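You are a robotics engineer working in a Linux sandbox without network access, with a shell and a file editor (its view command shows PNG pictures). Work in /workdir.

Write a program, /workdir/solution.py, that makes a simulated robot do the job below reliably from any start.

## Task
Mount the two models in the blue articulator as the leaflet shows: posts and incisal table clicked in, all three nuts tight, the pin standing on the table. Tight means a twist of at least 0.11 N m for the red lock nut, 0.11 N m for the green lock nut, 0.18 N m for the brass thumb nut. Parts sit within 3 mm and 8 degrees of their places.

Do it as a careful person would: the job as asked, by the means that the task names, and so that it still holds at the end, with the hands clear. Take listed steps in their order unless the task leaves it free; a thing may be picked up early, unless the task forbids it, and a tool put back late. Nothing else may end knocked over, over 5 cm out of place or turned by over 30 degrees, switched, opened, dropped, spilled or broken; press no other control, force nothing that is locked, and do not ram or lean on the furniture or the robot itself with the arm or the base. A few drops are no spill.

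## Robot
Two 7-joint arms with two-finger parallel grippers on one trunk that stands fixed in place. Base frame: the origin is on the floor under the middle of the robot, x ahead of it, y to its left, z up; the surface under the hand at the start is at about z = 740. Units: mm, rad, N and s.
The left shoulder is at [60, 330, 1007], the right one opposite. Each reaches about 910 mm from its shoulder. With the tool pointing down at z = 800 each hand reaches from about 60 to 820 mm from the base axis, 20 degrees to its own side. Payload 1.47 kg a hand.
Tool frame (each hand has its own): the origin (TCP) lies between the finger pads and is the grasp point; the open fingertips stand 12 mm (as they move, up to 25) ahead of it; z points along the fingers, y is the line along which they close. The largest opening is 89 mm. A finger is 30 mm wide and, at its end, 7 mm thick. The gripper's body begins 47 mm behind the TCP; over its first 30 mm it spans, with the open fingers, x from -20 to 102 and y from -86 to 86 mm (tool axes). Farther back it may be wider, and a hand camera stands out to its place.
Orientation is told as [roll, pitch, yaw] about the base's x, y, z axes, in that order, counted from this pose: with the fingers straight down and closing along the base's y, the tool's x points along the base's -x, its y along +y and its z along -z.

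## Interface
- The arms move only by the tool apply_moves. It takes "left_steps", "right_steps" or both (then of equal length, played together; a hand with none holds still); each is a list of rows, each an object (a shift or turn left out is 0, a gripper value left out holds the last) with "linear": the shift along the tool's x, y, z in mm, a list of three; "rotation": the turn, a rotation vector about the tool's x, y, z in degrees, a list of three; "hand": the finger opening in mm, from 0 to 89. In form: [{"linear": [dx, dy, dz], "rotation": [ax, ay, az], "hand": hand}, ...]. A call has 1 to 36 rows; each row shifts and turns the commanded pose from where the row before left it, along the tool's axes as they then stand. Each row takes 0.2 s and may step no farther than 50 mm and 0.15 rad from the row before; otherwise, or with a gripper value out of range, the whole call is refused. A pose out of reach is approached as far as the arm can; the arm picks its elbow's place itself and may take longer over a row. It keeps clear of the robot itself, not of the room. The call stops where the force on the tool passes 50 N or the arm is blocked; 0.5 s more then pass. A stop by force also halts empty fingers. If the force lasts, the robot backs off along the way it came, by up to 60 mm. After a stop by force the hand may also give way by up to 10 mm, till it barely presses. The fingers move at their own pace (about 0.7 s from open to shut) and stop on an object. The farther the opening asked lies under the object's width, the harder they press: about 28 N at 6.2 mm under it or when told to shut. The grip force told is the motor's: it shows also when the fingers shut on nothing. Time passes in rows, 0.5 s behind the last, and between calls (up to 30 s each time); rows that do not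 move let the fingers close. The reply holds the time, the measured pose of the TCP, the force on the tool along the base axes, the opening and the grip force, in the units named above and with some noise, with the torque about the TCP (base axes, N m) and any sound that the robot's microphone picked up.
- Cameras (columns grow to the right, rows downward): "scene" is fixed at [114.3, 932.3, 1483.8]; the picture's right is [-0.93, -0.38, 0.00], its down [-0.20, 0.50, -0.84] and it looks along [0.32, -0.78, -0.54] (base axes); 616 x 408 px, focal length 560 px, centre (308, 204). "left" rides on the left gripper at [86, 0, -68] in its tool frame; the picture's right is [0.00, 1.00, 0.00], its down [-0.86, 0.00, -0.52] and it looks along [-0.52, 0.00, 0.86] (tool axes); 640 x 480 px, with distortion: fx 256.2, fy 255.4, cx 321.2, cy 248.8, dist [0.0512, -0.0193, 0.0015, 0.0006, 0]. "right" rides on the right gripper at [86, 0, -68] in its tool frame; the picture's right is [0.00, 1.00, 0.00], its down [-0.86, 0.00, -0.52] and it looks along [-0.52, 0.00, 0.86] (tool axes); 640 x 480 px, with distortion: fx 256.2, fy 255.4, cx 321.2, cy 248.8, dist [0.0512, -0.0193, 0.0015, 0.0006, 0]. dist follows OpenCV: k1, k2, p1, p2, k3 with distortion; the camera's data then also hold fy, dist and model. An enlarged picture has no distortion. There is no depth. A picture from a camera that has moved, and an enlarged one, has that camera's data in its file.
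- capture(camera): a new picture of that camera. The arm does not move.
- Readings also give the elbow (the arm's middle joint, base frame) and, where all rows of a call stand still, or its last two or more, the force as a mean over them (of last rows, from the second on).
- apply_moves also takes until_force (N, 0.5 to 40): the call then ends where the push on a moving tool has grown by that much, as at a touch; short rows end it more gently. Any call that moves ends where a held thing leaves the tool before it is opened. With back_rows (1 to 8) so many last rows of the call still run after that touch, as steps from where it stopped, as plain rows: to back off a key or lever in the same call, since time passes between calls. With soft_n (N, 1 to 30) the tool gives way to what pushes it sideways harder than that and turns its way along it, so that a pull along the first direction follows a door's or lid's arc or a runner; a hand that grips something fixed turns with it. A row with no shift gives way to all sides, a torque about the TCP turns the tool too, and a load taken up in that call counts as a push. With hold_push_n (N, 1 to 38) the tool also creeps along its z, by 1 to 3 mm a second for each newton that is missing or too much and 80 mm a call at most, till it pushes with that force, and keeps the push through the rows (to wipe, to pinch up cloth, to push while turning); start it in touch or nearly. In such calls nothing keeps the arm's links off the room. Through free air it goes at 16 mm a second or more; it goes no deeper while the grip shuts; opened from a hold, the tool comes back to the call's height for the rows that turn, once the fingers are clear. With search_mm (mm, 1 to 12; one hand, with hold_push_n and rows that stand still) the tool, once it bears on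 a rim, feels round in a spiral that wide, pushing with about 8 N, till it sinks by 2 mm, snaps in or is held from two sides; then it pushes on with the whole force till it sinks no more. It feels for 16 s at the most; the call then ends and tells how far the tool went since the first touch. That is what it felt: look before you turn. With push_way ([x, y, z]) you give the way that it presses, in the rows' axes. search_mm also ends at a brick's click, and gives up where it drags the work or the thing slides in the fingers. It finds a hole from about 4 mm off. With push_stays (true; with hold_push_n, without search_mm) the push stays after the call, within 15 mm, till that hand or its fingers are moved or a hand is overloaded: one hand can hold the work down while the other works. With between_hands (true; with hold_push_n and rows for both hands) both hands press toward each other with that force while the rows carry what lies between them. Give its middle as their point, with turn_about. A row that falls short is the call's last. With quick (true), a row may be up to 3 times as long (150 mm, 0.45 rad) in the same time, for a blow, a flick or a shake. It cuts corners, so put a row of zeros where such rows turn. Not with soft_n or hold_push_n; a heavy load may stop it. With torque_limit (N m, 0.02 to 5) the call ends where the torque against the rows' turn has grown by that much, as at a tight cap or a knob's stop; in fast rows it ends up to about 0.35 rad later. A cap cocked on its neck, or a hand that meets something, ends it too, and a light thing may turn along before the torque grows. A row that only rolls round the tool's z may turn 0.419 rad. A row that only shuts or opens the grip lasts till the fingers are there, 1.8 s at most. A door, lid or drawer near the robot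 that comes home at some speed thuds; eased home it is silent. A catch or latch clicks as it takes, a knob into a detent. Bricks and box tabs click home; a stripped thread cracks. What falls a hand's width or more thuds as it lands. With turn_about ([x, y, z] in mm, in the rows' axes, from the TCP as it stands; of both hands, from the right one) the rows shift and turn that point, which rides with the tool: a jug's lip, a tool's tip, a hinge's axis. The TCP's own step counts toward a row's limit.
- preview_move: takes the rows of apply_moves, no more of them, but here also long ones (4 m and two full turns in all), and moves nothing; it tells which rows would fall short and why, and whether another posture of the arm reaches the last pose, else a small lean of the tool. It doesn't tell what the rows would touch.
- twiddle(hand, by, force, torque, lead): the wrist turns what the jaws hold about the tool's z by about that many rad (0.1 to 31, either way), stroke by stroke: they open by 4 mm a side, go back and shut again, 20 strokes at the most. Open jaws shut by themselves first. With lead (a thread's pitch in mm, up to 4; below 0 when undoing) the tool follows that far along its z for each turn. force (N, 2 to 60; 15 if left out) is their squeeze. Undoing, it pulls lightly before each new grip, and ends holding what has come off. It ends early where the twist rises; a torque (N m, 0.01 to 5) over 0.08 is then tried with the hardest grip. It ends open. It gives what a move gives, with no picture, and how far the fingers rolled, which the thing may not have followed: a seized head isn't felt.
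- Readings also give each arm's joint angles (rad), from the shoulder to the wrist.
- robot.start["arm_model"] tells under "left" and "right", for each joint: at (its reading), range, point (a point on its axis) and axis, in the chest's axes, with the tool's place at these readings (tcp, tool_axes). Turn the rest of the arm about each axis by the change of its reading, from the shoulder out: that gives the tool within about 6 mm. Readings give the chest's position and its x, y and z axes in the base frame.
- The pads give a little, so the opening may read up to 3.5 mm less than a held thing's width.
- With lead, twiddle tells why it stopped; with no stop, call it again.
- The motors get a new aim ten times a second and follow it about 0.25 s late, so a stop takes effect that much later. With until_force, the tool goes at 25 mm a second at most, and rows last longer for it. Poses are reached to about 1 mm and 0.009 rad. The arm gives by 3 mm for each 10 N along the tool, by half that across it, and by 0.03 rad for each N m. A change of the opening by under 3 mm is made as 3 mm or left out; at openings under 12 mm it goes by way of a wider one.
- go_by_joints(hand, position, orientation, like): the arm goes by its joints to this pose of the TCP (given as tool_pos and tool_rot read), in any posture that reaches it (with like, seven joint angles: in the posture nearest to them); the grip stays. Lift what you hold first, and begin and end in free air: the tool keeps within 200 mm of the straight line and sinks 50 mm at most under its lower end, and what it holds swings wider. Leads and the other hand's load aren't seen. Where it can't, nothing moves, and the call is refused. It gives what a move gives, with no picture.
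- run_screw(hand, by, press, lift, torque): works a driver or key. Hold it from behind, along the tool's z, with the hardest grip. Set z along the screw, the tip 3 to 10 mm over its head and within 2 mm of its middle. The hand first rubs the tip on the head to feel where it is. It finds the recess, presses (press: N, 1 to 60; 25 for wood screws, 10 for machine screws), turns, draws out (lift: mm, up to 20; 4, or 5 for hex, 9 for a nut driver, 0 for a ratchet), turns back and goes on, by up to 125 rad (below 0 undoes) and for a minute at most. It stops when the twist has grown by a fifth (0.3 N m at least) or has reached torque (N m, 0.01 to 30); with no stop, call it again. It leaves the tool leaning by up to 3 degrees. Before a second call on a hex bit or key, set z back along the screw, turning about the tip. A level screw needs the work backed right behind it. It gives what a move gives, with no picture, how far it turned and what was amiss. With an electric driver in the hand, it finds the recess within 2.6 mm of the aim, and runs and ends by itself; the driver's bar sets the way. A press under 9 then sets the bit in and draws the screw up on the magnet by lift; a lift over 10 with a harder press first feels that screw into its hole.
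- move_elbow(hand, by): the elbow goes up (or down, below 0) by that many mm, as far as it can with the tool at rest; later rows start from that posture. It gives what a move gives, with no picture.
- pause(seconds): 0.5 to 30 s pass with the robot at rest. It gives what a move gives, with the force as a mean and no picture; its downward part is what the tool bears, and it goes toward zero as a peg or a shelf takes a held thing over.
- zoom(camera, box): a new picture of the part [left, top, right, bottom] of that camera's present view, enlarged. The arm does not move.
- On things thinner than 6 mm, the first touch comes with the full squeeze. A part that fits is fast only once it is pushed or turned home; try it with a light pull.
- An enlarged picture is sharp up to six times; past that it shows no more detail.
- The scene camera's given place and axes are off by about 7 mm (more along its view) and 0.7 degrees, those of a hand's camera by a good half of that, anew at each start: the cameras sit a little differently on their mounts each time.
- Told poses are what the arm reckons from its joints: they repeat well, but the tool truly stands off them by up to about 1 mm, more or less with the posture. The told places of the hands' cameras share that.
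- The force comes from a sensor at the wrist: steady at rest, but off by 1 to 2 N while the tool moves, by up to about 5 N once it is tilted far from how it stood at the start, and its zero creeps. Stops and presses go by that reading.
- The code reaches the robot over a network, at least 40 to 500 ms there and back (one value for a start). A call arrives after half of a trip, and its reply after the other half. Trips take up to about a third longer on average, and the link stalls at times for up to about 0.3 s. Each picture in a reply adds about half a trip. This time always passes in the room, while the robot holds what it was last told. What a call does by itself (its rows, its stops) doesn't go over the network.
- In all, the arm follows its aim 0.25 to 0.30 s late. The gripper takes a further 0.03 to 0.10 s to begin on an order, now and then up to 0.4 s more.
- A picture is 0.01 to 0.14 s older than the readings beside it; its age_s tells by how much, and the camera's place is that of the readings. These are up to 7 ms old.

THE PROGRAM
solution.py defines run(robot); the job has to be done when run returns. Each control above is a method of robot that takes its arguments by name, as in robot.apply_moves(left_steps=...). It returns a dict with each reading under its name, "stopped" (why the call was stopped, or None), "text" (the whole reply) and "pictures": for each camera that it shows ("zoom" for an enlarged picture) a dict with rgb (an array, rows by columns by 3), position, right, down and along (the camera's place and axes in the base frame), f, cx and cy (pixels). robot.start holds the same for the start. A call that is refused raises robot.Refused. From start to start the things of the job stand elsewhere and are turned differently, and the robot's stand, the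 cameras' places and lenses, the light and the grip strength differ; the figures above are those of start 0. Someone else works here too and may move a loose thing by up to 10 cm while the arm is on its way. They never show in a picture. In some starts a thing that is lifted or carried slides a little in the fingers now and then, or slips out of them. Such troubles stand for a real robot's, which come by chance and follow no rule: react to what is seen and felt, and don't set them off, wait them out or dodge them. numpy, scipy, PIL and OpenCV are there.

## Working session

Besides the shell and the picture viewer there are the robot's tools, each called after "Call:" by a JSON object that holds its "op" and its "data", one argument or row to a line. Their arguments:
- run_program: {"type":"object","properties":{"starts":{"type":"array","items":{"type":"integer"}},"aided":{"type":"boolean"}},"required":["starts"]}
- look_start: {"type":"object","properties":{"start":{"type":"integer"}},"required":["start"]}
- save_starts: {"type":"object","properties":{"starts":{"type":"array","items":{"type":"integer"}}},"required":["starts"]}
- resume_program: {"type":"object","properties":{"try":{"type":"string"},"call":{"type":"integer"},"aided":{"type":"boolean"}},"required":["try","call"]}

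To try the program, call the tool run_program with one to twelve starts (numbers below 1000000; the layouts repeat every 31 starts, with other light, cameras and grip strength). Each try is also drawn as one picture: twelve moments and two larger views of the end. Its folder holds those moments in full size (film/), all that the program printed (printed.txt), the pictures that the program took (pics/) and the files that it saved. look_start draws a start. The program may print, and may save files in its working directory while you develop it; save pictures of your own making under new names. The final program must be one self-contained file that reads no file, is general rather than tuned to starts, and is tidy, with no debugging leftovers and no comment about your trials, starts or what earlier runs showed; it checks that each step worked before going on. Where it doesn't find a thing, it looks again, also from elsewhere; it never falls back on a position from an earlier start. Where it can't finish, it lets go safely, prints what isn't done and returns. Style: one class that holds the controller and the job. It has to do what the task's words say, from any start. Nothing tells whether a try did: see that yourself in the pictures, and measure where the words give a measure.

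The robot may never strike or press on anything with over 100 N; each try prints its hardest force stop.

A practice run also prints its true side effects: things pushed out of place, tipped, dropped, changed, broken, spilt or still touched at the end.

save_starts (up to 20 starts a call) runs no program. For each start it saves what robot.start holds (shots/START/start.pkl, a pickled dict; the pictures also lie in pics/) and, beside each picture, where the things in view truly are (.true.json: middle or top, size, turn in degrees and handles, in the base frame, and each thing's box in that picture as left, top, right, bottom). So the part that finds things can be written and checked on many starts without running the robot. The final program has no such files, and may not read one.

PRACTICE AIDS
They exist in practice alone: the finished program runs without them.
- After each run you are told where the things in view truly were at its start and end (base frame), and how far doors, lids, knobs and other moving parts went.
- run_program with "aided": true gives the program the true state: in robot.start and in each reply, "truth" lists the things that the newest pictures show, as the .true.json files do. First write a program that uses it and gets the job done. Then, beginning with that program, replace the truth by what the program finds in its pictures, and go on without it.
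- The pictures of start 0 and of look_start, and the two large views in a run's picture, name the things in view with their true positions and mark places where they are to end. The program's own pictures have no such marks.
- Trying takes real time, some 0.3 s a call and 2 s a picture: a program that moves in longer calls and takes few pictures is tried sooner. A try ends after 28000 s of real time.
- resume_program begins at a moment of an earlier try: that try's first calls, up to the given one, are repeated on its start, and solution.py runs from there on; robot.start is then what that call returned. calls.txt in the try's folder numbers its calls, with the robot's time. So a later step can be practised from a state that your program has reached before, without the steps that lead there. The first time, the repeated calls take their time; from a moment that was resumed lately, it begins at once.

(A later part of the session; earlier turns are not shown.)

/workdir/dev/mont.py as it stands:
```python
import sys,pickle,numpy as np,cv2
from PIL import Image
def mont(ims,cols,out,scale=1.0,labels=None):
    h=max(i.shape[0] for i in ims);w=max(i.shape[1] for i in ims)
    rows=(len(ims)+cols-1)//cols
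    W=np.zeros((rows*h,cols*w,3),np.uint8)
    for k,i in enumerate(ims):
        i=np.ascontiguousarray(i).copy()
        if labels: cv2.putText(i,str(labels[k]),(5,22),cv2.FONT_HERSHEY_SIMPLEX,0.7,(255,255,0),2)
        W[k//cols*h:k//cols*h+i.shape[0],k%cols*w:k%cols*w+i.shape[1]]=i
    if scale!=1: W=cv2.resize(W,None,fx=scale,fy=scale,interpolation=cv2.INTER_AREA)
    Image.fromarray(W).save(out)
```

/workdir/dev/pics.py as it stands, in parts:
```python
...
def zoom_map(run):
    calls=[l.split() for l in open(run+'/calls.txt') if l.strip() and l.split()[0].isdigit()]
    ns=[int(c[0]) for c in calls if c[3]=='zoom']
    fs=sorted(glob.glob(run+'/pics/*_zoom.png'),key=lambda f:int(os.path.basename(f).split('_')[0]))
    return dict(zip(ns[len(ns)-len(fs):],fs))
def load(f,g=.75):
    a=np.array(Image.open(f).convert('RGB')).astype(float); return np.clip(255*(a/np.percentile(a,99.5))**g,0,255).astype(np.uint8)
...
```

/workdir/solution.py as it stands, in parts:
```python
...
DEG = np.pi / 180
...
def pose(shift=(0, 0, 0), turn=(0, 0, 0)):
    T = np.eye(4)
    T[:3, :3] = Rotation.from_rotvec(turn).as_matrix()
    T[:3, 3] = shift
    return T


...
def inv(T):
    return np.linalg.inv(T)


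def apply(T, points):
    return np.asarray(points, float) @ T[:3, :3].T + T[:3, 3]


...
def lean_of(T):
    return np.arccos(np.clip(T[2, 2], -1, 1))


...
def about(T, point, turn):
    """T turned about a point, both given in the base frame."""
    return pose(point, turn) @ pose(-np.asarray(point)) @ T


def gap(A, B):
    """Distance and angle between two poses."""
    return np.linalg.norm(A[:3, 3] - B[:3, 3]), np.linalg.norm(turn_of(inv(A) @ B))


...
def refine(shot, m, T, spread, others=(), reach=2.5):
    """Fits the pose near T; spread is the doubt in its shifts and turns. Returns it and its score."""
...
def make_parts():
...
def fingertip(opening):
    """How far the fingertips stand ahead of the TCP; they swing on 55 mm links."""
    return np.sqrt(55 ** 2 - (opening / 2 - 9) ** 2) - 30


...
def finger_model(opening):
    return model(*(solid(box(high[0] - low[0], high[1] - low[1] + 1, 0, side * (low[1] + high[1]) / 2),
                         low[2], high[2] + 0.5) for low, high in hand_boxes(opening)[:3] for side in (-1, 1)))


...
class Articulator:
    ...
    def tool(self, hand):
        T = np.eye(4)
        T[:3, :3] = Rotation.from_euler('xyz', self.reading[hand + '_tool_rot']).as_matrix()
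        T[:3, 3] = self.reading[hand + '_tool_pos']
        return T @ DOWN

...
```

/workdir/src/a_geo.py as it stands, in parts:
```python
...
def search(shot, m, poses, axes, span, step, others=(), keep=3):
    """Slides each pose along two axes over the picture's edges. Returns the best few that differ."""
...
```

```bash
cd /workdir; sed -n 360,720p src/c_job.py
```

```text
            return np.inf
        return 60 / free + 30 / (slack + 8) + 0.15 * max(0.0, abs(wrist / DEG - 165) - 125)

    def plan(self, name, source, targets, grips, tilt):
        """The handiest hand, hold and grasp for taking a part from its source to one of the targets."""
        cloud, best = self.obstacles(name), None
        near = [cloud[np.linalg.norm(cloud[:, :2] - T[:2, 3], axis=1) < 230] for T in [source] + targets[:1]]
        lift = max(40, self.parts[name].entry + 8)
        for lean, hand, hold in product(range(0, tilt + 1, 4), SIDE, grips):
            G = grasp(hold, lean * DEG)
            cost = lean + (hand in self.parked) + 0.7 * min(gap(self.aim[hand], source @ G)[1], 1.0)
            if best and cost > best.cost:
                continue
            cost += self.awkwardness(hand, source @ G, min(89, hold.width + 12), 40, near[0])
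            for target in targets if cost < (best.cost if best else np.inf) else []:
                total = cost + self.awkwardness(hand, target @ G, hold.width + 7, lift, near[1])
                if total < (best.cost if best else np.inf):
                    best = SimpleNamespace(cost=total, name=name, hand=hand, hold=hold, grasp=G, target=target)
        return best

    def seats(self, name):
        """All the poses that count as a part's seat."""
        fold = self.parts[name].fold or 12
        return [self.where['frame'] @ self.parts[name].seat @ flat(yaw=2 * np.pi * k / fold) for k in range(fold)]

    def plan_mounting(self, name, source):
        return self.plan(name, source, self.seats(name), self.parts[name].grips, self.parts[name].tilt)

    def clearings(self, name, shun=()):
        """Free places for a part in easy reach, best first, each as its poses at twelve turns."""
        places = np.array(list(product(range(390, 640, 20), range(-380, 340, 20))), float)
        cloud = np.concatenate([self.obstacles(name), *shun])
        room = cKDTree(cloud[:, :2]).query(places)[0] - np.linalg.norm(self.parts[name].model.corners[:, :2], axis=1).max()
        merit = np.where(room > 8, np.minimum(room, 55), -np.inf)
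        merit -= 0.08 * np.linalg.norm(places - (480, self.where['frame'][1, 3] / 2), axis=1)
        while np.isfinite(merit.max()):
            place = places[merit.argmax()]
            merit[np.linalg.norm(places - place, axis=1) < 70] = -np.inf
            yield [flat(*place, TABLE, yaw * DEG) for yaw in range(0, 360, 30)]

    # ------------------------------------------------------------ handling

    def push(self, hand, force, **options):
        """Presses straight down for a moment, giving way sideways."""
        options = options or {'soft_n': 2 if force > 10 else 1}
        return self.play(hand, [], rest=10, hold_push_n=float(np.clip(force + self.bias, 1, 38)),
                         push_way=(-self.aim[hand][2, :3]).tolist(), **options)

    def touch(self, hand, goal, height, force=5):
        """Sinks from a height over the goal till something bears the hand."""
        self.approach(hand, goal, height)
        return self.line(hand, raised(self.aim[hand], -height - 8), 1.5, until_force=force)

    def rise(self, hand, height, **options):
        return self.line(hand, self.within_reach(hand, raised(self.aim[hand], height)), 10, rest=1, **options)

    def pick(self, plan):
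        """Looks at the part once more and grips it. Tells if the fingers have it."""
        name, hand, width = plan.name, plan.hand, plan.hold.width
        seen = self.where[name]
        self.travel(hand, self.within_reach(hand, raised(seen @ plan.grasp, 75)), 89)
        if not self.locate(hand, name):
            return False
        goal = self.where[name] @ plan.grasp
        if np.dot(gap(seen, self.where[name]), [1, 40]) > 8 or self.slack(hand, raised(goal, 40)) < -5:
            return False
        self.grip(hand, width + 12)
        self.fly(hand, raised(goal, 40))
        if not self.line(hand, goal, 5, until_force=6, rest=1):
            self.grip(hand, 0)
            if -5 < self.opening(hand) - width < 2.5:
                self.held = SimpleNamespace(name=name, hand=hand, hold=plan.hold, source=self.where.pop(name))
                self.held.pose = inv(self.tool(hand)) @ self.held.source
                return True
            self.grip(hand, width + 12)
        self.rise(hand, 60)
        return False

    def still_held(self):
        """Tells if the part is between the fingers and, if so, how it sits. If it has gone, it is looked for."""
        name, hand = self.held.name, self.held.hand
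        if self.opening(hand) > self.held.hold.width - 7:
            self.measure_held(hand)
            return True
        self.where[name], self.held = upright(self.tool(hand) @ self.held.pose), None
        self.survey([name])
        return False

    def carry(self, target):
        """Takes the held part over a target. Tells if it is still held there."""
        hand, height = self.held.hand, max(55, self.parts[self.held.name].entry + 20)
        self.travel(hand, self.within_reach(hand, raised(target @ inv(self.held.pose), height)))
        return self.still_held()

    def let_go(self, lift=True):
        name, hand = self.held.name, self.held.hand
        self.where[name] = self.tool(hand) @ self.held.pose
        self.grip(hand, self.held.hold.width + 8)
        self.held = None
        if lift:
            self.rise(hand, 35)
            self.rise(hand, 35)
            self.grip(hand, 89)

    def put_down(self, target):
        """Stands the held part on the table, or back in the rack."""
        name, hand = self.held.name, self.held.hand
        if self.carry(target):
            self.touch(hand, target @ inv(self.held.pose), 25 if name in RACKED else 6, 4)
            self.let_go()
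            if name not in RACKED:
                self.where[name] = upright(self.where[name])

    def put_back(self):
        """Gets rid of the held part, at a free place."""
        name, hand, tool = self.held.name, self.held.hand, inv(self.held.pose)
        cloud = self.obstacles()
        for targets in [] if name in RACKED else self.clearings(name):
            costs = [self.awkwardness(hand, T @ tool, self.held.hold.width + 8, 40, cloud) for T in targets]
            if np.isfinite(min(costs)):
                return self.put_down(targets[np.argmin(costs)])
        return self.put_down(self.held.source)

    def set_aside(self, name, shun=()):
        """Moves a part to a free place from which it can be mounted, clear of the shunned points."""
        p = self.parts[name]
        for targets in self.clearings(name, shun):
            if not len(shun):
                targets = [T for T in targets if self.plan(name, T, self.seats(name), p.grips, 0)]
            plan = targets and self.plan(name, self.where[name], targets, p.grips + p.spare, 44)
            if plan:
                if self.pick(plan):
                    self.rise(plan.hand, 40)
                    self.put_down(plan.target)
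                return
        raise RuntimeError(f'cannot get hold of the {name}')

    # ------------------------------------------------------------ bringing the frame within reach

    def workable(self, frame, margin):
        """Tells if a hand can stand straight over each lock nut with the frame at this pose."""
        over = [frame @ self.parts[name].seat @ grasp(self.parts[name].grips[0], 0) for name in ('green nut', 'red nut')]
        return all(max(self.slack(hand, raised(T, 40)) for hand in SIDE) > margin for T in over)

    def plan_shift(self):
        """The shortest way to a workable pose of the frame: that pose, the ground swept and the parts in the way."""
        frame, outline = self.where['frame'], self.parts['frame'].model.cloud
        outline, best = outline[outline[:, 2] < 3], None
        loose = [name for name in self.where if name not in self.mounted and name not in RACKED and name != 'frame']
        clouds = {name: apply(self.where[name], self.parts[name].model.cloud) for name in loose}
        fixed = cKDTree(np.r_[self.strangers, clouds.pop('rack')][:, :2])
        trees = {name: cKDTree(cloud[:, :2]) for name, cloud in clouds.items()}
        steps = product(range(-150, 1, 5), range(-90, 91, 10), range(-20, 21, 10))
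        for cost, (x, y, yaw) in sorted((np.hypot(x, y) + 0.8 * abs(yaw), (x, y, yaw)) for x, y, yaw in steps):
            if best and cost > best[0]:
                break
            goal = pose((x, y, 0)) @ frame @ flat(yaw=yaw * DEG)
            if not self.workable(goal, 5):
                continue
            swept = np.concatenate([apply(T, outline) for T in between(frame, goal, 15) or [goal]])
            if fixed.query(swept[:, :2], distance_upper_bound=14)[0].min() > 14:
                blockers = [name for name, tree in trees.items() if tree.query(swept[:, :2], distance_upper_bound=14)[0].min() < 14]
                if not best or cost + 30 * len(blockers) < best[0]:
                    best = (cost + 30 * len(blockers), goal, swept, blockers)
        if not best:
            raise RuntimeError('there is no room for the frame within reach')
        return best[1:]

    def shift_frame(self):
        """Slides the frame toward the robot, by one of its sockets, if its nuts would be out of reach."""
        for _ in range(10):
            if self.workable(self.where['frame'], 1):
                return
            goal, swept, blockers = self.plan_shift()
            if blockers:
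                self.set_aside(blockers[0], [swept])
                continue
            plan = self.plan('frame', self.where['frame'], [goal], self.parts['frame'].spare, 32)
            if not plan:
                break
            if self.pick(plan):
                self.line(plan.hand, goal @ inv(self.held.pose), 3, rest=2)
                moved, self.where['frame'] = self.tool(plan.hand) @ self.held.pose, self.held.source
                self.grip(plan.hand, plan.hold.width + 10)
                self.held = None
                self.settle('frame', upright(moved))
                self.rise(plan.hand, 75)
                self.grip(plan.hand, 89)
                self.locate(plan.hand, 'frame')
        raise RuntimeError('cannot bring the frame within reach')

    # ------------------------------------------------------------ mounting

    def offset(self, seat):
        """How far the held part stands above its seat, and how far to the side."""
        shift = (inv(seat) @ self.tool(self.held.hand) @ self.held.pose)[:3, 3]
        return shift[2], np.hypot(*shift[:2])

    def set_in(self, plan):
        """Lowers the held part into its seat. Tells if it went down as far as it should; if not, it is put back."""
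        name, hand, p = plan.name, plan.hand, self.parts[plan.name]
        place, force = inv(self.where['frame']) @ plan.target, 3 if name in THREADS or name == 'pin' else 8
        for attempt in range(6):
            if not self.carry(self.where['frame'] @ place):
                return False
            if not self.locate(hand, 'frame'):
                continue
            seat = self.where['frame'] @ place
            goal = seat @ inv(self.held.pose)
            if self.slack(hand, raised(goal, p.entry + 6)) < -5:
                break
            self.touch(hand, goal, p.entry)
            self.push(hand, force)
            crosswise = name == 'white plate' and 2.5 < self.offset(seat)[0] < 6.5
            if self.offset(seat)[0] > p.rest + 1.8 and not crosswise and (attempt or name.endswith('post')):
                self.push(hand, 10, search_mm=4)
                self.push(hand, force)
            high, aside = self.offset(seat)
            if -2 < high - p.rest * (name not in CLICKS) and high < p.rest + 1.8 and aside < 3.5:
                return True
            self.rise(hand, p.entry + 10 - min(high, p.entry))
            if crosswise:
                place = min((place @ flat(yaw=way * np.pi / 2) for way in (-1, 1)),
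                            key=lambda T: abs(self.wrist(hand, self.where['frame'] @ T @ inv(self.held.pose)) - 165 * DEG))
        self.put_back()
        return False

    def feel_top(self, name, top):
        """Sets nearly shut fingers on a face of a mounted part. Returns the hand, and the pose for a seated part."""
        face, cloud = self.where['frame'] @ self.parts[name].seat, self.obstacles(name)
        poses = [face @ tool_pose((0, 0, top + fingertip(8)), turn * DEG) for turn in (90, 270)]
        hand, goal = min(product(SIDE, poses), key=lambda way: self.awkwardness(*way, 8, 30, cloud) + 5 * (way[0] in self.parked)
                         + gap(self.aim[way[0]], way[1])[1])
        self.travel(hand, self.within_reach(hand, raised(goal, 45)))
        self.grip(hand, 8)
        self.touch(hand, goal, 16)
        return hand, goal

    def press_home(self, name):
        """Presses a part from above, harder and harder, till it clicks."""
        for _ in range(3):
            if self.snapped:
                break
            hand, _ = self.feel_top(name, CLICKS[name])
            for force in (12, 22, 31, 38, 38):
                if not self.snapped:
                    self.push(hand, force)
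            self.push(hand, 1, soft_n=2)
            self.rise(hand, 35)
            self.rise(hand, 35, grip=89)
            self.locate(hand, 'frame')
        return self.snapped

    def roll(self, hand, angle, step, **options):
        turns = np.linspace(0, angle, int(abs(angle) / step) + 2)[1:]
        return self.play(hand, [self.aim[hand] @ flat(yaw=turn) for turn in turns], **options)

    def tighten(self, hand, name):
        """Runs a nut down its stud and gives it its twist. Tells if it is then down and tight."""
        (pitch, twist), hold = THREADS[name], self.parts[name].grips[0]
        nut = (self.where['frame'] @ self.parts[name].seat)[:3, 3]
        height = self.where[name][2, 3] + hold.floor + fingertip(hold.width)
        axis = tool_pose((*nut[:2], height), self.bearing(hand, nut) + SIDE[hand] * 165 * DEG)
        self.grip(hand, hold.width + 14)
        self.play(hand, self.route(hand, axis, 0, 0), rest=2)
        self.grip(hand, 0)
        self.push(hand, 3)
        for _ in range(4):
            reply = self.note(self.robot.twiddle(hand=hand, by=31, force=15, torque=0.08, lead=pitch))
            self.aim[hand] = self.tool(hand)
            if reply['stopped'] or self.aim[hand][2, 3] < height - self.parts[name].rest - 2:
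                break
        tight = False
        for _ in range(4):
            self.grip(hand, hold.width + 12)
            self.roll(hand, -0.9, 0.2)
            self.grip(hand, 0)
            self.push(hand, 8, soft_n=2)
            tight = 'torque' in str(self.roll(hand, 0.87, 0.025, hold_push_n=8, torque_limit=twist))
            if tight:
                break
        self.grip(hand, hold.width + 12)
        self.rise(hand, 35)
        self.rise(hand, 35, grip=89)
        self.locate(hand, 'frame')
        hand, goal = self.feel_top(name, 14.2)
        high = self.tool(hand)[2, 3] - goal[2, 3]
        self.rise(hand, 35)
        self.rise(hand, 35, grip=89)
        return tight and abs(high) < 2

    def sits(self, hand, name):
        """Tells if a part is seen in its seat."""
        self.locate(hand, 'frame')
        seat = min(self.seats(name), key=lambda T: gap(T, self.where[name])[1])
        T, score, _ = self.measure(hand, name, seat, 4, doubt=(1.5, 0.02))
        distance, angle = gap(T, seat)
        self.where[name] = T if score > FAIR else seat
        return score < FAIR or distance < 3 and angle < 7 * DEG

    def install(self, name):
        """Takes one part to its seat and fastens it there."""
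        for _ in range(10):
            self.shift_frame()
            plan = self.plan_mounting(name, self.where[name])
            if not plan:
                self.set_aside(name)
                continue
            if not self.pick(plan):
                continue
            self.snapped = False
            self.rise(plan.hand, 40)
            if not self.set_in(plan):
                continue
            self.let_go(lift=name not in THREADS)
            self.mounted.append(name)
            if name in THREADS and not self.tighten(plan.hand, name):
                raise RuntimeError(f'the {name} does not tighten')
            if name in CLICKS and not self.press_home(name):
                raise RuntimeError(f'the {name} does not click in')
            hand = next(hand for hand in SIDE if hand not in self.parked)
            if self.sits(hand, name):
                return
            self.mounted.remove(name)
        raise RuntimeError(f'the {name} does not go into its seat')

    def prepare(self):
        """Finds the frame, calibrates both cameras on it, and then finds all the rest."""
        for hand in SIDE:
            self.park(hand)
        self.map_table(['frame'])
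        for hand in SIDE:
            for attempt in range(3):
                if self.calibrate(hand):
                    break
                self.survey(['frame'])
        self.map_table([name for name in self.parts if name not in RACKED])

    def run(self):
        try:
            self.prepare()
            for name in ORDER:
                self.install(name)
            print('All parts are mounted.')
        except (RuntimeError, self.robot.Refused) as trouble:
            print(f'Stopped: {trouble}. Not done:', ', '.join(name for name in ORDER if name not in self.mounted))
            if self.held:
                self.put_back()
        for hand in SIDE:
            self.park(hand)
```

```bash
cd /workdir; cat src/d_dev.py src/e_run.py; cat dev/full.py; cat dev/lg.py dev/pics.py dev/sv.py dev/scores.py; ls dev
```

```text
# ================================================================ DEV HARNESS
import pickle, os, time, traceback
from PIL import Image
np.set_printoptions(suppress=True, precision=2, linewidth=170)
TRUE={'articulator frame':('frame',(0,-6.5,10.5)),'post rack':('rack',(0,0,12)),'black mounting plate':('black plate',(0,0,6)),'incisal table':('incisal table',(0,0,7.5)),
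 'yellow lower model':('lower model',(0,-1,11.5)),'purple bite record':('bite record',(0,-3.8,4)),'green upper model':('upper model',(0,-1,14)),'white mounting plate':('white plate',(0,0,15)),
 'green post':('green post',(0,3.1,47)),'red post':('red post',(0,3.1,47)),'upper arm':('upper arm',(0,-8.5,8)),'green lock nut':('green nut',(0,0,7)),'red lock nut':('red nut',(0,0,7)),'brass thumb nut':('brass nut',(0,0,7)),'incisal pin':('pin',(0,0,43))}
def true_poses(things):
    return {TRUE[t['name']][0]:flat(*t['centre'],t['yaw']*DEG)@pose(-np.array(TRUE[t['name']][1])) for t in things or [] if t['name'] in TRUE}
def ps(T): return f"{T[:3,3].round(1)} rpy{(Rotation.from_matrix(T[:3,:3]).as_euler('xyz')/DEG).round(1)}"
def log(*a):
    with open('log.txt','a') as f: print(*a,file=f)
class Spy:
    def __init__(s,robot): s.r=robot; s.start=robot.start; s.Refused=robot.Refused; s.n=0; s.truth={}; s.fresh={}; s.loud=False; s.h='right'; s.t=0; s.take(robot.start)
    def take(s,r):
        if r.get('truth'): s.fresh={t['name']:t for t in r['truth']}; s.truth.update(s.fresh)
    def __getattr__(s,k):
        def call(**kw):
            try: r=getattr(s.r,k)(**kw)
            except s.Refused as e: log('REFUSED',k,e); s.n+=1; raise
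            s.n+=1; s.take(r); s.t=r.get('time_s',s.t)
            if k not in('zoom','capture'):
                extra=[l for l in r['text'].split('\n') if not l.startswith(('left_','right_','chest','time_s','left joints','right joints','truth')) and 'an f, cx' not in l and l!='taken' and not l.startswith('stops so far')]
                h=s.h=kw.get('hand') or ('left' if 'left_steps' in kw else 'right' if 'right_steps' in kw else s.h)
                line=' '.join(map(str,(f"   #{s.n} t={r.get('time_s')} {h[0]} {k.replace('apply_moves','')}",*[f'{a}={b}' for a,b in kw.items() if 'steps' not in a and a not in('push_way','like','position','orientation','hand')],r.get(h+'_tool_pos'),'F',r.get(h+'_contact_force'),'w',r.get(h+'_grip_width'),'|',' / '.join(extra).replace('the commanded pose now lies on the row','@').split('@')[0].replace('the force on the tool changed by as much as was asked','TOUCH')[:330])))
                with open('all.txt','a') as f: print(line,'M',r.get(h+'_ft_torque'),np.round(r[h+'_joint angles'],1),file=f)
                if extra or s.loud: log(line)
            return r
        return call
def draw(shot,items,name):
    im=np.clip(255*(shot.image/np.percentile(shot.image,99))**.75,0,255).astype(np.uint8)
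    for m,T,others in items:
        for u in project(shot,apply(T,m.points[visible(shot,m,T,others)]))[0]: cv2.circle(im,tuple(np.round(np.clip(u,-1e4,1e4)*16).astype(int).tolist()),12,(255,255,0),-1,cv2.LINE_AA,4)
    os.makedirs('ov',exist_ok=True); Image.fromarray(im).save(f'ov/{name}.jpg',quality=88)
class Dev(Articulator):
    def __init__(s,robot,state=None):
        spy=Spy(robot)
        if state:
            d=pickle.load(open(state,'rb')); spy.start={**d['start'],**robot.start,'pictures':d['start']['pictures']}; spy.n=d['n']; spy.truth={**d['truth'],**spy.truth}
        Articulator.__init__(s,spy); s.events=[]
        if state:
            for k,v in d['attrs'].items(): setattr(s,k,v)
    def save(s,tag):
        attrs={k:v for k,v in s.__dict__.items() if k not in('robot','parts','last_shot')}
        attrs['reading']={k:v for k,v in s.reading.items() if k not in('pictures',)}
        os.makedirs('st',exist_ok=True)
        pickle.dump(dict(attrs=attrs,n=s.robot.n,truth=s.robot.truth,start=s.robot.start),open(f'st/{s.robot.n}.pkl','wb')); log(f'==== {tag}: call {s.robot.n} t={s.reading["time_s"]}')
    def event(s,text): s.events.append(f'#{s.robot.n} {text}'); log('!!',text)
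    def shoot(s,*a,**k):
        s.last_shot=shot=Articulator.shoot(s,*a,**k); shot.n=s.robot.n
        os.makedirs('shots',exist_ok=True)
        pickle.dump(dict(shot={k:v for k,v in shot.__dict__.items() if k!='image'},where=dict(s.where),held=s.held and dict(s.held.__dict__),opening=s.opening(shot.hand),truth=dict(s.robot.truth)),open(f'shots/{shot.n}.pkl','wb'))
        return shot
    def err(s,name,T):
        t=[t for n,t in s.robot.fresh.items() if n in TRUE and TRUE[n][0]==name]
        if not t: return ''
        t=t[0]; f=s.parts[name].fold
        return f" err{(apply(T,TRUE[t['name']][1])-t['centre']).round(1)}"+(f" {wrap(yaw_of(T)-t['yaw']*DEG,2*np.pi/f)/DEG:.0f}" if f else '')+(f" tilt {t['tilt']}" if t.get('tilt') else '')
    def measure(s,hand,name,guess,*a,**k):
        T,score,shot=r=Articulator.measure(s,hand,name,guess,*a,**k)
        draw(shot,[(s.parts[name].model,T,s.in_the_way(shot,name))],f'{shot.n:04d}_{name.replace(" ","_")}')
        log(f'  #{shot.n} measure {name} {score:.2f} {ps(T)} d={(inv(guess)@T)[:3,3].round(1)}{s.err(name,T)}'); return r
    def measure_held(s,hand,*a,**k):
        old=s.held.pose; r=Articulator.measure_held(s,hand,*a,**k); shot=s.last_shot; n=s.held.name
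        draw(shot,[(s.parts[n].model,shot.tool@s.held.pose,s.in_the_way(shot,n))],f'{shot.n:04d}_held_{n.replace(" ","_")}')
        d,a=gap(old,s.held.pose)
        if d>2 or a>3*DEG or r<0.4: s.event(f'held {n} score {r:.2f} changed {d:.1f} mm {a/DEG:.1f} deg')
        log(f'  #{shot.n} held {n} {r:.2f} change {ps(inv(old)@s.held.pose)} w={s.opening(hand)}{s.err(n,shot.tool@s.held.pose)}'); return r
    def offset(s,seat):
        r=Articulator.offset(s,seat); t=f'  offset {ps(inv(seat)@s.tool(s.held.hand)@s.held.pose)} F{s.force(s.held.hand)} bias {s.bias}'
        if t!=getattr(s,'_t',''): log(t)
        s._t=t; return r
    def install(s,name):
        s.save(name); return Articulator.install(s,name)
    def pick(s,pl):
        log(f'PICK {pl.name} {pl.hand} lean {lean_of(pl.grasp@DOWN)/DEG:.0f} cost {pl.cost:.0f}'); r=Articulator.pick(s,pl)
        if not r: s.event('pick failed '+pl.name)
        return r
    def push(s,hand,force,**k):
        if 'search_mm' in k: s.event('search '+str(s.held and s.held.name))
        s.robot.loud=True; r=Articulator.push(s,hand,force,**k); s.robot.loud=False; return r
    def survey(s,names,everywhere=False):
        if not everywhere: s.event(f'survey {names}')
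        return Articulator.survey(s,names,everywhere)
    def calibrate(s,hand):
        r=Articulator.calibrate(s,hand); log('CAL',hand,r,ps(inv(MOUNT)@s.mount[hand]))
        if not r: s.event('calibration failed '+hand)
        return r
    def fly(s,hand,goal,*a,**k):
        r=Articulator.fly(s,hand,goal,*a,**k)
        if not r: s.event(f'fly short {gap(s.tool(hand),goal)[0]:.0f} mm')
        return r
    def set_aside(s,name,*a): s.event('aside '+name); return Articulator.set_aside(s,name,*a)
    def put_back(s,*a): s.event('put back '+s.held.name); return Articulator.put_back(s,*a)
    def plan_shift(s): r=Articulator.plan_shift(s); s.event(f'shift {(r[0]-s.where["frame"])[:2,3].round()} {r[2]}'); return r
    def set_in(s,pl):
        r=Articulator.set_in(s,pl)
        if not r: s.event('set_in failed '+pl.name)
        return r
    def sits(s,hand,name):
        r=Articulator.sits(s,hand,name)
        if not r: s.event('does not sit '+name)
        return r
    def feel_top(s,name,top):
        h,G=r=Articulator.feel_top(s,name,top); log('  top felt',name,ps(inv(G)@s.tool(h))); return r
    def go(s):
        t=time.time()
        try: s.run()
        except Exception: print(traceback.format_exc()[-900:])
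        print(f't={s.robot.t} real={time.time()-t:.0f} calls={s.robot.n};','; '.join(s.events)[:900])


def run(robot):
    Articulator(robot).run()
def run(robot):
    Dev(robot).go()
import sys,re
# lg.py RUN START from to [all]
f=f'/workdir/runs/{int(sys.argv[1]):03d}_start{sys.argv[2]}/'+('all.txt' if len(sys.argv)>5 else 'log.txt'); n=0
for l in open(f):
    m=re.search(r'#(\d+)',l)
    if m: n=int(m.group(1))
    if int(sys.argv[3])<=n<=int(sys.argv[4]): print(re.sub(r'  +',' ',l.rstrip())[:230])
import sys,glob,os,numpy as np
sys.path.insert(0,'/workdir/dev')
from mont import mont
from PIL import Image
def zoom_map(run):
    calls=[l.split() for l in open(run+'/calls.txt') if l.strip() and l.split()[0].isdigit()]
    ns=[int(c[0]) for c in calls if c[3]=='zoom']
    fs=sorted(glob.glob(run+'/pics/*_zoom.png'),key=lambda f:int(os.path.basename(f).split('_')[0]))
    return dict(zip(ns[len(ns)-len(fs):],fs))
def load(f,g=.75):
    a=np.array(Image.open(f).convert('RGB')).astype(float); return np.clip(255*(a/np.percentile(a,99.5))**g,0,255).astype(np.uint8)
if __name__=='__main__':
    run=glob.glob('/workdir/runs/%03d_*'%int(sys.argv[1]))[0]; ns=sys.argv[2:]; zm=zoom_map(run); ims=[]
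    for n in ns:
        if n.startswith('o'): ims.append(np.array(Image.open(glob.glob(run+'/ov/%04d_*'%int(n[1:]))[0])))
        else: ims.append(load(zm[int(n)]))
    cols=1 if len(ims)==1 else 2 if len(ims)<=4 else 3 if len(ims)<=9 else 4
    mont(ims,cols,'/tmp/m.png',min(1,1400/640/cols),ns)
import sys,glob,pickle,os
sys.path.insert(0,'/workdir'); sys.path.insert(0,'/workdir/dev')
from solution import *
from pics import zoom_map
def shots(k,run=19):
    d=f'/workdir/runs/{run:03d}_start{k}'; out=[]; th={}
    for n,f in zoom_map(d).items():
        r=pickle.load(open(f'{d}/shots/{n}.pkl','rb')); s=SimpleNamespace(**r['shot']); s.opening=r['opening']; th.update(r['truth']); s.n=n
        s.image=cv2.GaussianBlur(np.array(Image.open(f).convert('RGB')).astype(np.float32),(0,0),1.0); out.append(s)
    return out,th
import sys,glob,re,collections,numpy as np
D=collections.defaultdict(list)
for r in sys.argv[1:]:
  for f in glob.glob(f'/workdir/runs/{int(r):03d}_*/log.txt'):
    for l in open(f):
        m=re.match(r'\s+#(\d+) (measure|held) ([a-z ]+) (\d\.\d\d) .*err\[([^\]]*)\]',l)
        if m:
            e=np.array(m.group(5).split(),float); D[m.group(2),m.group(3),np.linalg.norm(e)<(9 if int(m.group(1))<75 else 3.5)].append(float(m.group(4)))
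for k in sorted({k[:2] for k in D}):
    g,b=sorted(D[k+(True,)]),sorted(D[k+(False,)]); print(*k,len(g),'good',g[:3],np.median(g),'bad',b[-3:])
cal0.py
e1.py
e2.py
e3.py
e4.py
e5.py
e6.py
e7.py
full.py
geo.py
joint.py
lg.py
lib0.py
m_frame.py
m_parts.py
m_parts2.py
m_parts3.py
mont.py
mount0.pkl
pics.py
reach1.py
rect.py
scores.py
sv.py
x.py
```

```bash
cd /workdir; python3 dev/lg.py 21 14 305 362 | cut -c1-200; python3 dev/pics.py 21 1 >/dev/null 2>&1; sed -i 's#run=glob.glob(.\/workdir\/runs\/%03d_\*.%int(sys.argv\[1\]))\[0\]#a=sys.argv[1].split("."); run=glob.glob("/workdir/runs/%03d_start%s"%(int(a[0]),a[1] if len(a)>1 else "*"))[0]#' dev/pics.py; python3 dev/pics.py 21.14 o319 o330 o340 319
```

```text
 #306 measure frame 0.79 [622.2 -31.8 740.1] rpy[ -0.1 0.1 -73.7] d=[-1.2 -0.3 0.1] err[0. 0.3 0.6] 0
 #307 measure frame 0.78 [622.3 -31.8 740.2] rpy[ -0.1 0.1 -73.7] d=[-0. 0. 0.2] err[0. 0.4 0.7] 0
 #308 measure green post 0.80 [683.5 -62.2 744.9] rpy[ 0.1 -0. -73.7] d=[0.4 0.3 0.9] err[-0.5 0.7 0.9] 0
==== red post: call 308 t=546.1
PICK red post left lean 0 cost 16
 #312 measure red post 0.83 [704.3 234.7 746.2] rpy[ 0.1 0.1 -97.9] d=[-1.3 1.5 -0.2] err[0.3 0.3 0.2] 0
!! held red post score 0.28 changed 6.0 mm 4.1 deg
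 #319 held red post 0.28 change [ 1. 2. -5.5] rpy[-3.8 -1.4 0.4] w=14.1 err[-2.7 -0.2 12.9] 0 tilt 15
 #320 measure frame 0.75 [623.7 -32.3 740. ] rpy[ 0.1 -0. -73.1] d=[ 0.9 1.3 -0. ] err[ 1.5 -0.2 0.5] 1
 #323 t=573.3 l until_force=5 [653.4, 23.8, 849.2] F [0.2, -0.2, 0.2] w 14.1 | stopped in row 5 (left hand): TOUCH;
 #324 t=576.0 l hold_push_n=13.0 soft_n=1 [654.7, 23.3, 848.9] F [0.1, 0.6, 13.3] w 14.1 |
 offset [ 1.4 1. 27.1] rpy[-0.2 -0.5 -0.5] F[ 0.1 0.6 13.3] bias 5.0
!! search red post
 #325 t=592.9 l hold_push_n=15.0 search_mm=4 [650.8, 22.1, 847.6] F [0.9, -2.1, 7.5] w 14.1 | the left tool went since the first touch: [-3.8, -1.6, -1.3]
 #326 t=595.6 l hold_push_n=13.0 soft_n=1 [652.5, 21.3, 847.6] F [0.4, -0.7, 12.6] w 14.1 |
 offset [ 1.8 -2.1 25.8] rpy[-0.4 0.2 -0.2] F[ 0.4 -0.7 12.6] bias 5.0
!! held red post score 0.30 changed 0.6 mm 0.5 deg
 #330 held red post 0.30 change [ 0.1 0.6 -0.2] rpy[-0.5 -0. -0.1] w=14.1 err[-3.6 -0.9 9.7] -0 tilt 10
 #331 measure frame 0.73 [623.5 -32.3 739.9] rpy[ 0.2 0.1 -72.9] d=[-0.1 -0.3 -0.1] err[ 1.2 -0.2 0.3] 0
 #334 t=604.2 l until_force=5 [651.9, 23.3, 847.3] F [0.2, 0.0, 1.1] w 14.1 | stopped in row 5 (left hand): TOUCH;
 #335 t=607.0 l hold_push_n=10.7 soft_n=1 [653.3, 22.7, 847.0] F [-0.1, 0.6, 10.4] w 14.1 |
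 offset [ 1.1 1.1 25. ] rpy[-0.1 0.1 -0. ] F[-0.1 0.6 10.4] bias 2.7
!! search red post
 #336 t=621.9 l hold_push_n=12.7 search_mm=4 [657.2, 25.8, 840.9] F [-0.2, 0.4, 0.5] w 14.1 | the left tool went since the first touch: [3.9, 3.1, -6.1] / stopped in row 10 (left hand): it sank and be
 #337 t=624.6 l hold_push_n=10.7 soft_n=1 [657.1, 25.4, 840.9] F [-1.9, 1.2, 10.9] w 14.1 |
 offset [ 0.6 6.3 19. ] rpy[ 0.5 -0.6 -0.8] F[-1.9 1.2 10.9] bias 2.7
!! held red post score 0.34 changed 7.0 mm 2.6 deg
 #340 held red post 0.34 change [ 1.1 3.8 -5.7] rpy[-2.5 -0.4 0.6] w=14.1 err[3.4 0.1 3.1] 1 tilt 12
 #341 measure frame 0.75 [622.9 -31.4 740. ] rpy[ 0.2 0.1 -72.1] d=[-1. -0.2 0. ] err[ 0.7 -0.4 0.5] 1
 #344 t=632.7 l until_force=5 [642.6, 22.5, 846.7] F [-0.4, 0.4, 0.3] w 14.1 | stopped in row 7 (left hand): TOUCH;
 #345 t=635.5 l hold_push_n=7.5 soft_n=1 [643.0, 22.2, 846.6] F [-0.4, 0.1, 6.7] w 14.1 |
 offset [ 1. 0.1 19.5] rpy[ 0.3 -0. -0.1] F[-0.4 0.1 6.7] bias -0.5
!! search red post
 #346 t=652.6 l hold_push_n=9.5 search_mm=4 [644.0, 22.9, 845.4] F [-3.5, -0.3, 8.0] w 14.1 | the left tool went since the first touch: [0.9, 0.6, -1.4]
 #347 t=655.3 l hold_push_n=7.5 soft_n=1 [642.8, 22.6, 845.4] F [-1.9, -0.4, 6.2] w 14.1 |
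 offset [ 0.4 1. 18.5] rpy[ 1. -0.1 0.6] F[-1.9 -0.4 6.2] bias -0.5
!! held red post score 0.76 changed 11.2 mm 10.4 deg
 #350 held red post 0.76 change [ -1.9 -11. 0.5] rpy[-10.3 1.7 0.3] w=14.1 err[0.9 0.2 1.2] 1 tilt 10
 #351 measure frame 0.77 [622.9 -31.7 739.6] rpy[ 0.2 0. -72.1] d=[ 0.3 -0.1 -0.4] err[ 0.7 -0.7 0. ] 1
 #354 t=665.6 l until_force=5 [639.8, 21.9, 827.1] F [-0.3, 0.1, 0.4] w 14.1 | stopped in row 18 (left hand): TOUCH;
 #355 t=668.3 l hold_push_n=7.5 soft_n=1 [639.3, 21.3, 826.8] F [-1.7, 1.1, 7.5] w 14.1 |
 offset [0.4 0.3 2.1] rpy[ 0.5 0.4 -0.1] F[-1.7 1.1 7.5] bias -0.5
```

View /tmp/m.png

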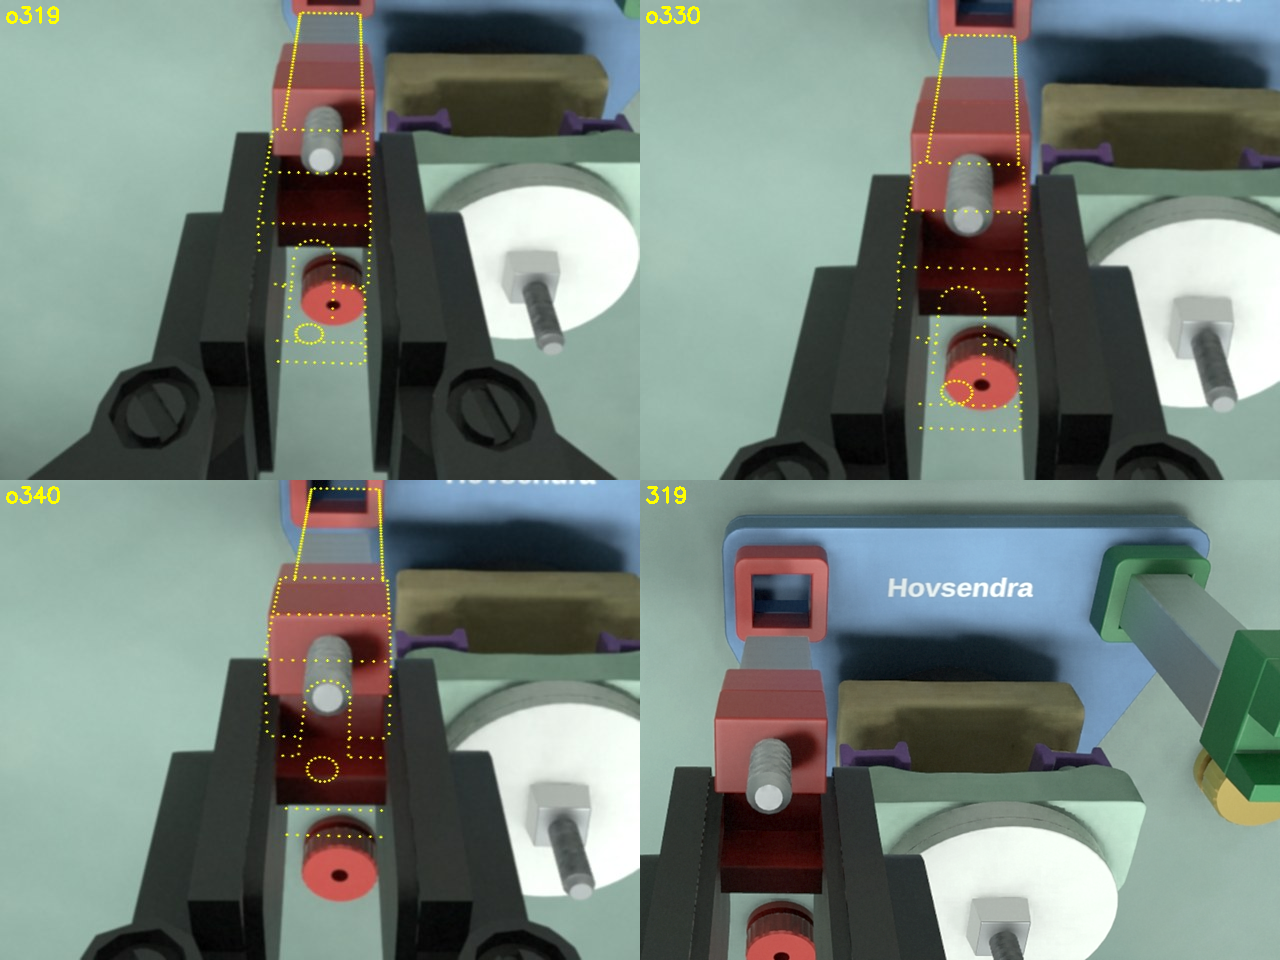

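```bash
cd /workdir; python3 dev/scores.py 20 21; grep -h "held .* change " runs/02[01]*/log.txt | awk '{print}' | sed 's/  */ /g' | python3 -c "
import sys,re,numpy as np
for l in sys.stdin:
    m=re.search(r'change \[([^\]]*)\] rpy\[([^\]]*)\]',l)
    d=np.array(m.group(1).split(),float); a=np.array(m.group(2).split(),float)
    if np.linalg.norm(d)>1.5 or np.abs(a).max()>2: print(l.strip()[:170])
"
```

```text
held bite record 5 good [0.58, 0.58, 0.59] 0.59 bad []
held black plate 6 good [0.6, 0.61, 0.62] 0.63 bad []
held brass nut 6 good [0.89, 0.89, 0.89] 0.895 bad []
held green nut 7 good [0.79, 0.82, 0.88] 0.88 bad []
held green post 5 good [0.58, 0.6, 0.61] 0.61 bad []
held incisal table 6 good [0.84, 0.84, 0.84] 0.845 bad []
held lower model 6 good [0.47, 0.48, 0.48] 0.49 bad []
held pin 5 good [0.69, 0.77, 0.79] 0.79 bad []
held red nut 6 good [0.87, 0.93, 0.93] 0.935 bad []
held red post 5 good [0.58, 0.59, 0.64] 0.64 bad [0.28, 0.3, 0.34]
held upper arm 7 good [0.65, 0.73, 0.74] 0.75 bad []
held upper model 8 good [0.61, 0.62, 0.63] 0.655 bad []
held white plate 8 good [0.59, 0.64, 0.64] 0.655 bad []
measure bite record 16 good [0.58, 0.61, 0.61] 0.64 bad []
measure black plate 15 good [0.66, 0.71, 0.71] 0.76 bad []
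measure brass nut 15 good [0.72, 0.73, 0.75] 0.81 bad []
measure frame 232 good [0.57, 0.58, 0.59] 0.75 bad [0.73, 0.74, 0.76]
measure green nut 17 good [0.64, 0.65, 0.66] 0.73 bad [0.12, 0.13, 0.19]
measure green post 10 good [0.7, 0.7, 0.72] 0.775 bad []
measure incisal table 16 good [0.65, 0.75, 0.75] 0.83 bad [0.25, 0.27, 0.29]
measure lower model 18 good [0.47, 0.47, 0.47] 0.545 bad [0.19, 0.2]
measure pin 11 good [0.56, 0.68, 0.72] 0.79 bad []
measure rack 1 good [0.83] 0.83 bad []
measure red nut 15 good [0.65, 0.67, 0.71] 0.79 bad []
measure red post 10 good [0.73, 0.73, 0.76] 0.785 bad []
measure upper arm 17 good [0.11, 0.67, 0.68] 0.75 bad [0.14, 0.14, 0.15]
measure upper model 18 good [0.55, 0.59, 0.6] 0.68 bad []
measure white plate 18 good [0.71, 0.72, 0.72] 0.745 bad [0.01, 0.02]
#260 held red post 0.58 change [ 0.1 -1.8 0.2] rpy[-1.2 -0.2 0.1] w=13.9 err[-0. -0.3 0.5] 0 tilt 1
#123 held incisal table 0.84 change [-1.5 -0.2 -0.4] rpy[ 0.9 0. -0. ] w=28.0 err[0.1 0.1 0. ] -0
#158 held lower model 0.48 change [-0.2 1.2 0. ] rpy[ 3.1 -0.2 -0.1] w=61.9 err[ 0.4 -0. 0.1] -0
#332 held upper arm 0.74 change [0.1 3. 0.3] rpy[ 0.2 0.1 -0.1] w=33.9 err[ 0.1 -0.3 0.1] -0
#110 held incisal table 0.84 change [-0.9 0.1 -0.8] rpy[-2.5 0.2 -0. ] w=28.0 err[-0.7 0.2 -1.3] -0
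#126 held incisal table 0.93 change [-0.4 -0.1 0.2] rpy[-2.1 0.1 0.2] w=28.0 err[-0.3 -0.3 0.3] 0
#158 held lower model 0.52 change [-0.1 -0.3 -1.2] rpy[ 6.7 -0.1 0.2] w=62.1 err[-0.2 -0.1 -0.2] 0 tilt 6
#261 held white plate 0.70 change [ 1.1 -0.6 -0.9] rpy[ 0.7 -3.1 2. ] w=51.2 err[-0.8 0.7 0.7] -0 tilt 3
#319 held red post 0.28 change [ 1. 2. -5.5] rpy[-3.8 -1.4 0.4] w=14.1 err[-2.7 -0.2 12.9] 0 tilt 15
#340 held red post 0.34 change [ 1.1 3.8 -5.7] rpy[-2.5 -0.4 0.6] w=14.1 err[3.4 0.1 3.1] 1 tilt 12
#350 held red post 0.76 change [ -1.9 -11. 0.5] rpy[-10.3 1.7 0.3] w=14.1 err[0.9 0.2 1.2] 1 tilt 10
#244 held white plate 0.67 change [ 0. 1.5 -0.3] rpy[-0.1 -0.1 0.4] w=52.1 err[-0.2 -0.4 -0.6] 1
#170 held lower model 0.48 change [ 0.7 1.1 -0.4] rpy[ 4.4 -0.3 -0.2] w=61.9 err[ 0.1 -0.5 -0.6] 0
#235 held white plate 0.67 change [-0.5 -0. -1.5] rpy[ 0.3 -0.1 2.2] w=51.3 err[-0.9 -0.4 -0.3] 0
#254 held white plate 0.64 change [-1.6 1.8 -0.8] rpy[-0.4 0.2 -3.5] w=50.9 err[-0.1 0.3 -0.5] 0 tilt 1
#276 held green post 0.65 change [-1.6 -1.1 0.3] rpy[-0.9 0.4 -0.3] w=14.1 err[-0.3 -0.7 0.2] -1 tilt 1
#340 held upper arm 0.73 change [-0.3 5.3 -2.6] rpy[-1.3 0.2 -0.3] w=33.8 err[-0.7 -0.5 -0.4] -0 tilt 1
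```

```bash
cd /workdir; export OMP_NUM_THREADS=1; cp -r src src_v2; cat > /tmp/th.py <<'E'
import sys,glob,pickle,time
sys.path.insert(0,'/workdir'); sys.path.insert(0,'/workdir/dev')
from solution import *
from pics import zoom_map
P=make_parts(); rng=np.random.default_rng(0)
def fit(shot,name,hold,pose0,opening,span,swing,step,keep):
    m=P[name].model; others=[(finger_model(round(opening)),shot.tool)]; guess=shot.tool@pose0
    pads = apply(shot.tool, (0, 0, fingertip(opening) - hold.depth / 2))
    poses = [about(guess, pads, shot.tool[:3, 1] * a * DEG) for a in range(-swing, swing+1, 3)]
    spread = (1, 1, 0.6, 0.03, 0.03, 0.04 if P[name].fold else 1e-4)
    starts = [guess] + search(shot, m, poses, shot.tool[:3, [0, 2]].T, span, step, others, keep)
    fits = [refine(shot, m, T, spread, others, 2.0) for T in starts]
    return max(fits, key=lambda fit: fit[1] + 0.03 * (fit is fits[0]))
for d in ['/workdir/runs/021_start14']:
    zm=zoom_map(d)
    for f in sorted(glob.glob(d+'/ov/*held*')):
        n=int(f.split('/')[-1][:4]); r=pickle.load(open(f'{d}/shots/{n}.pkl','rb')); s=SimpleNamespace(**r['shot'])
        s.image=cv2.GaussianBlur(np.array(Image.open(zm[n]).convert('RGB')).astype(np.float32),(0,0),1.0); h=SimpleNamespace(**r['held'])
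        t=time.time(); T,sc=fit(s,h.name,h.hold,h.pose,r['opening'],21,24,1.5,5); out=f'{n} {h.name} {sc:.2f} {time.time()-t:.1f}s {np.round(gap(T,s.tool@h.pose),2)} |'
        pads = apply(s.tool, (0, 0, fingertip(r['opening']) - h.hold.depth / 2))
        for k in range(3):
            G=pose(s.tool[:3,0]*rng.uniform(-12,12)+s.tool[:3,2]*rng.uniform(-12,4))@about(T,pads,s.tool[:3,1]*rng.uniform(-18,18)*DEG)
            a,sa=fit(s,h.name,h.hold,inv(s.tool)@G,r['opening'],6,12,1.0,2); b,sb=fit(s,h.name,h.hold,inv(s.tool)@G,r['opening'],21,24,1.5,5)
            out+=f' n{sa:.2f}/{gap(a,T)[0]:.0f} w{sb:.2f}/{gap(b,T)[0]:.0f}/{lean_of(inv(b)@T)/DEG:.0f}'
        print(out,flush=True)
E
python3 /tmp/th.py
```

```text
90 black plate 0.65 0.4s [0.63 0.01] | n0.61/1 w0.65/0/0 n0.20/10 w0.61/1/0 n0.64/0 w0.64/0/0
110 incisal table 0.84 0.3s [1.22 0.04] | n0.74/7 w0.75/0/0 n0.62/6 w0.93/1/0 n0.75/8 w0.79/6/5
126 incisal table 0.93 0.1s [0.42 0.04] | n0.61/3 w0.86/0/0 n0.61/4 w0.69/9/29 n0.65/8 w0.65/8/20
158 lower model 0.52 0.5s [1.66 0.13] | n0.40/7 w0.48/2/0 n0.53/1 w0.53/1/1 n0.51/1 w0.51/0/0
183 bite record 0.58 0.4s [1.04 0.02] | n0.50/1 w0.50/2/4 n0.50/2 w0.50/1/5 n0.58/0 w0.50/2/4
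203 upper model 0.65 0.4s [0.47 0.  ] | n0.62/1 w0.65/0/0 n0.38/5 w0.65/0/0 n0.60/1 w0.65/0/0
219 upper model 0.69 0.2s [1.14 0.02] | n0.68/0 w0.70/0/0 n0.69/0 w0.69/0/0 n0.69/0 w0.70/0/0
261 white plate 0.21 0.4s [14.77  0.4 ] | n0.24/7 w0.32/5/31 n0.22/7 w0.28/8/8 n0.29/8 w0.30/6/38
284 green post 0.38 0.3s [18.77  0.4 ] | n0.36/11 w0.37/31/11 n0.32/13 w0.40/15/3 n0.36/11 w0.41/16/6
319 red post 0.33 0.1s [10.87  0.37] | n0.33/1 w0.44/28/14 n0.35/6 w0.33/21/1 n0.35/14 w0.45/28/13
330 red post 0.31 0.2s [34.13  0.42] | n0.30/5 w0.35/23/8 n0.32/23 w0.38/23/2 n0.30/10 w0.31/18/3
340 red post 0.37 0.1s [9.22 0.25] | n0.33/9 w0.37/26/19 n0.34/4 w0.43/20/15 n0.27/4 w0.37/11/8
350 red post 0.37 0.1s [18.17  0.3 ] | n0.40/14 w0.44/5/1 n0.41/29 w0.37/17/11 n0.34/15 w0.40/1/1Traceback (most recent call last):
  File "/tmp/th.py", line 18, in <module>
    s.image=cv2.GaussianBlur(np.array(Image.open(zm[n]).convert('RGB')).astype(np.float32),(0,0),1.0); h=SimpleNamespace(**r['held'])
                                                 ~~^^^
KeyError: 385
```

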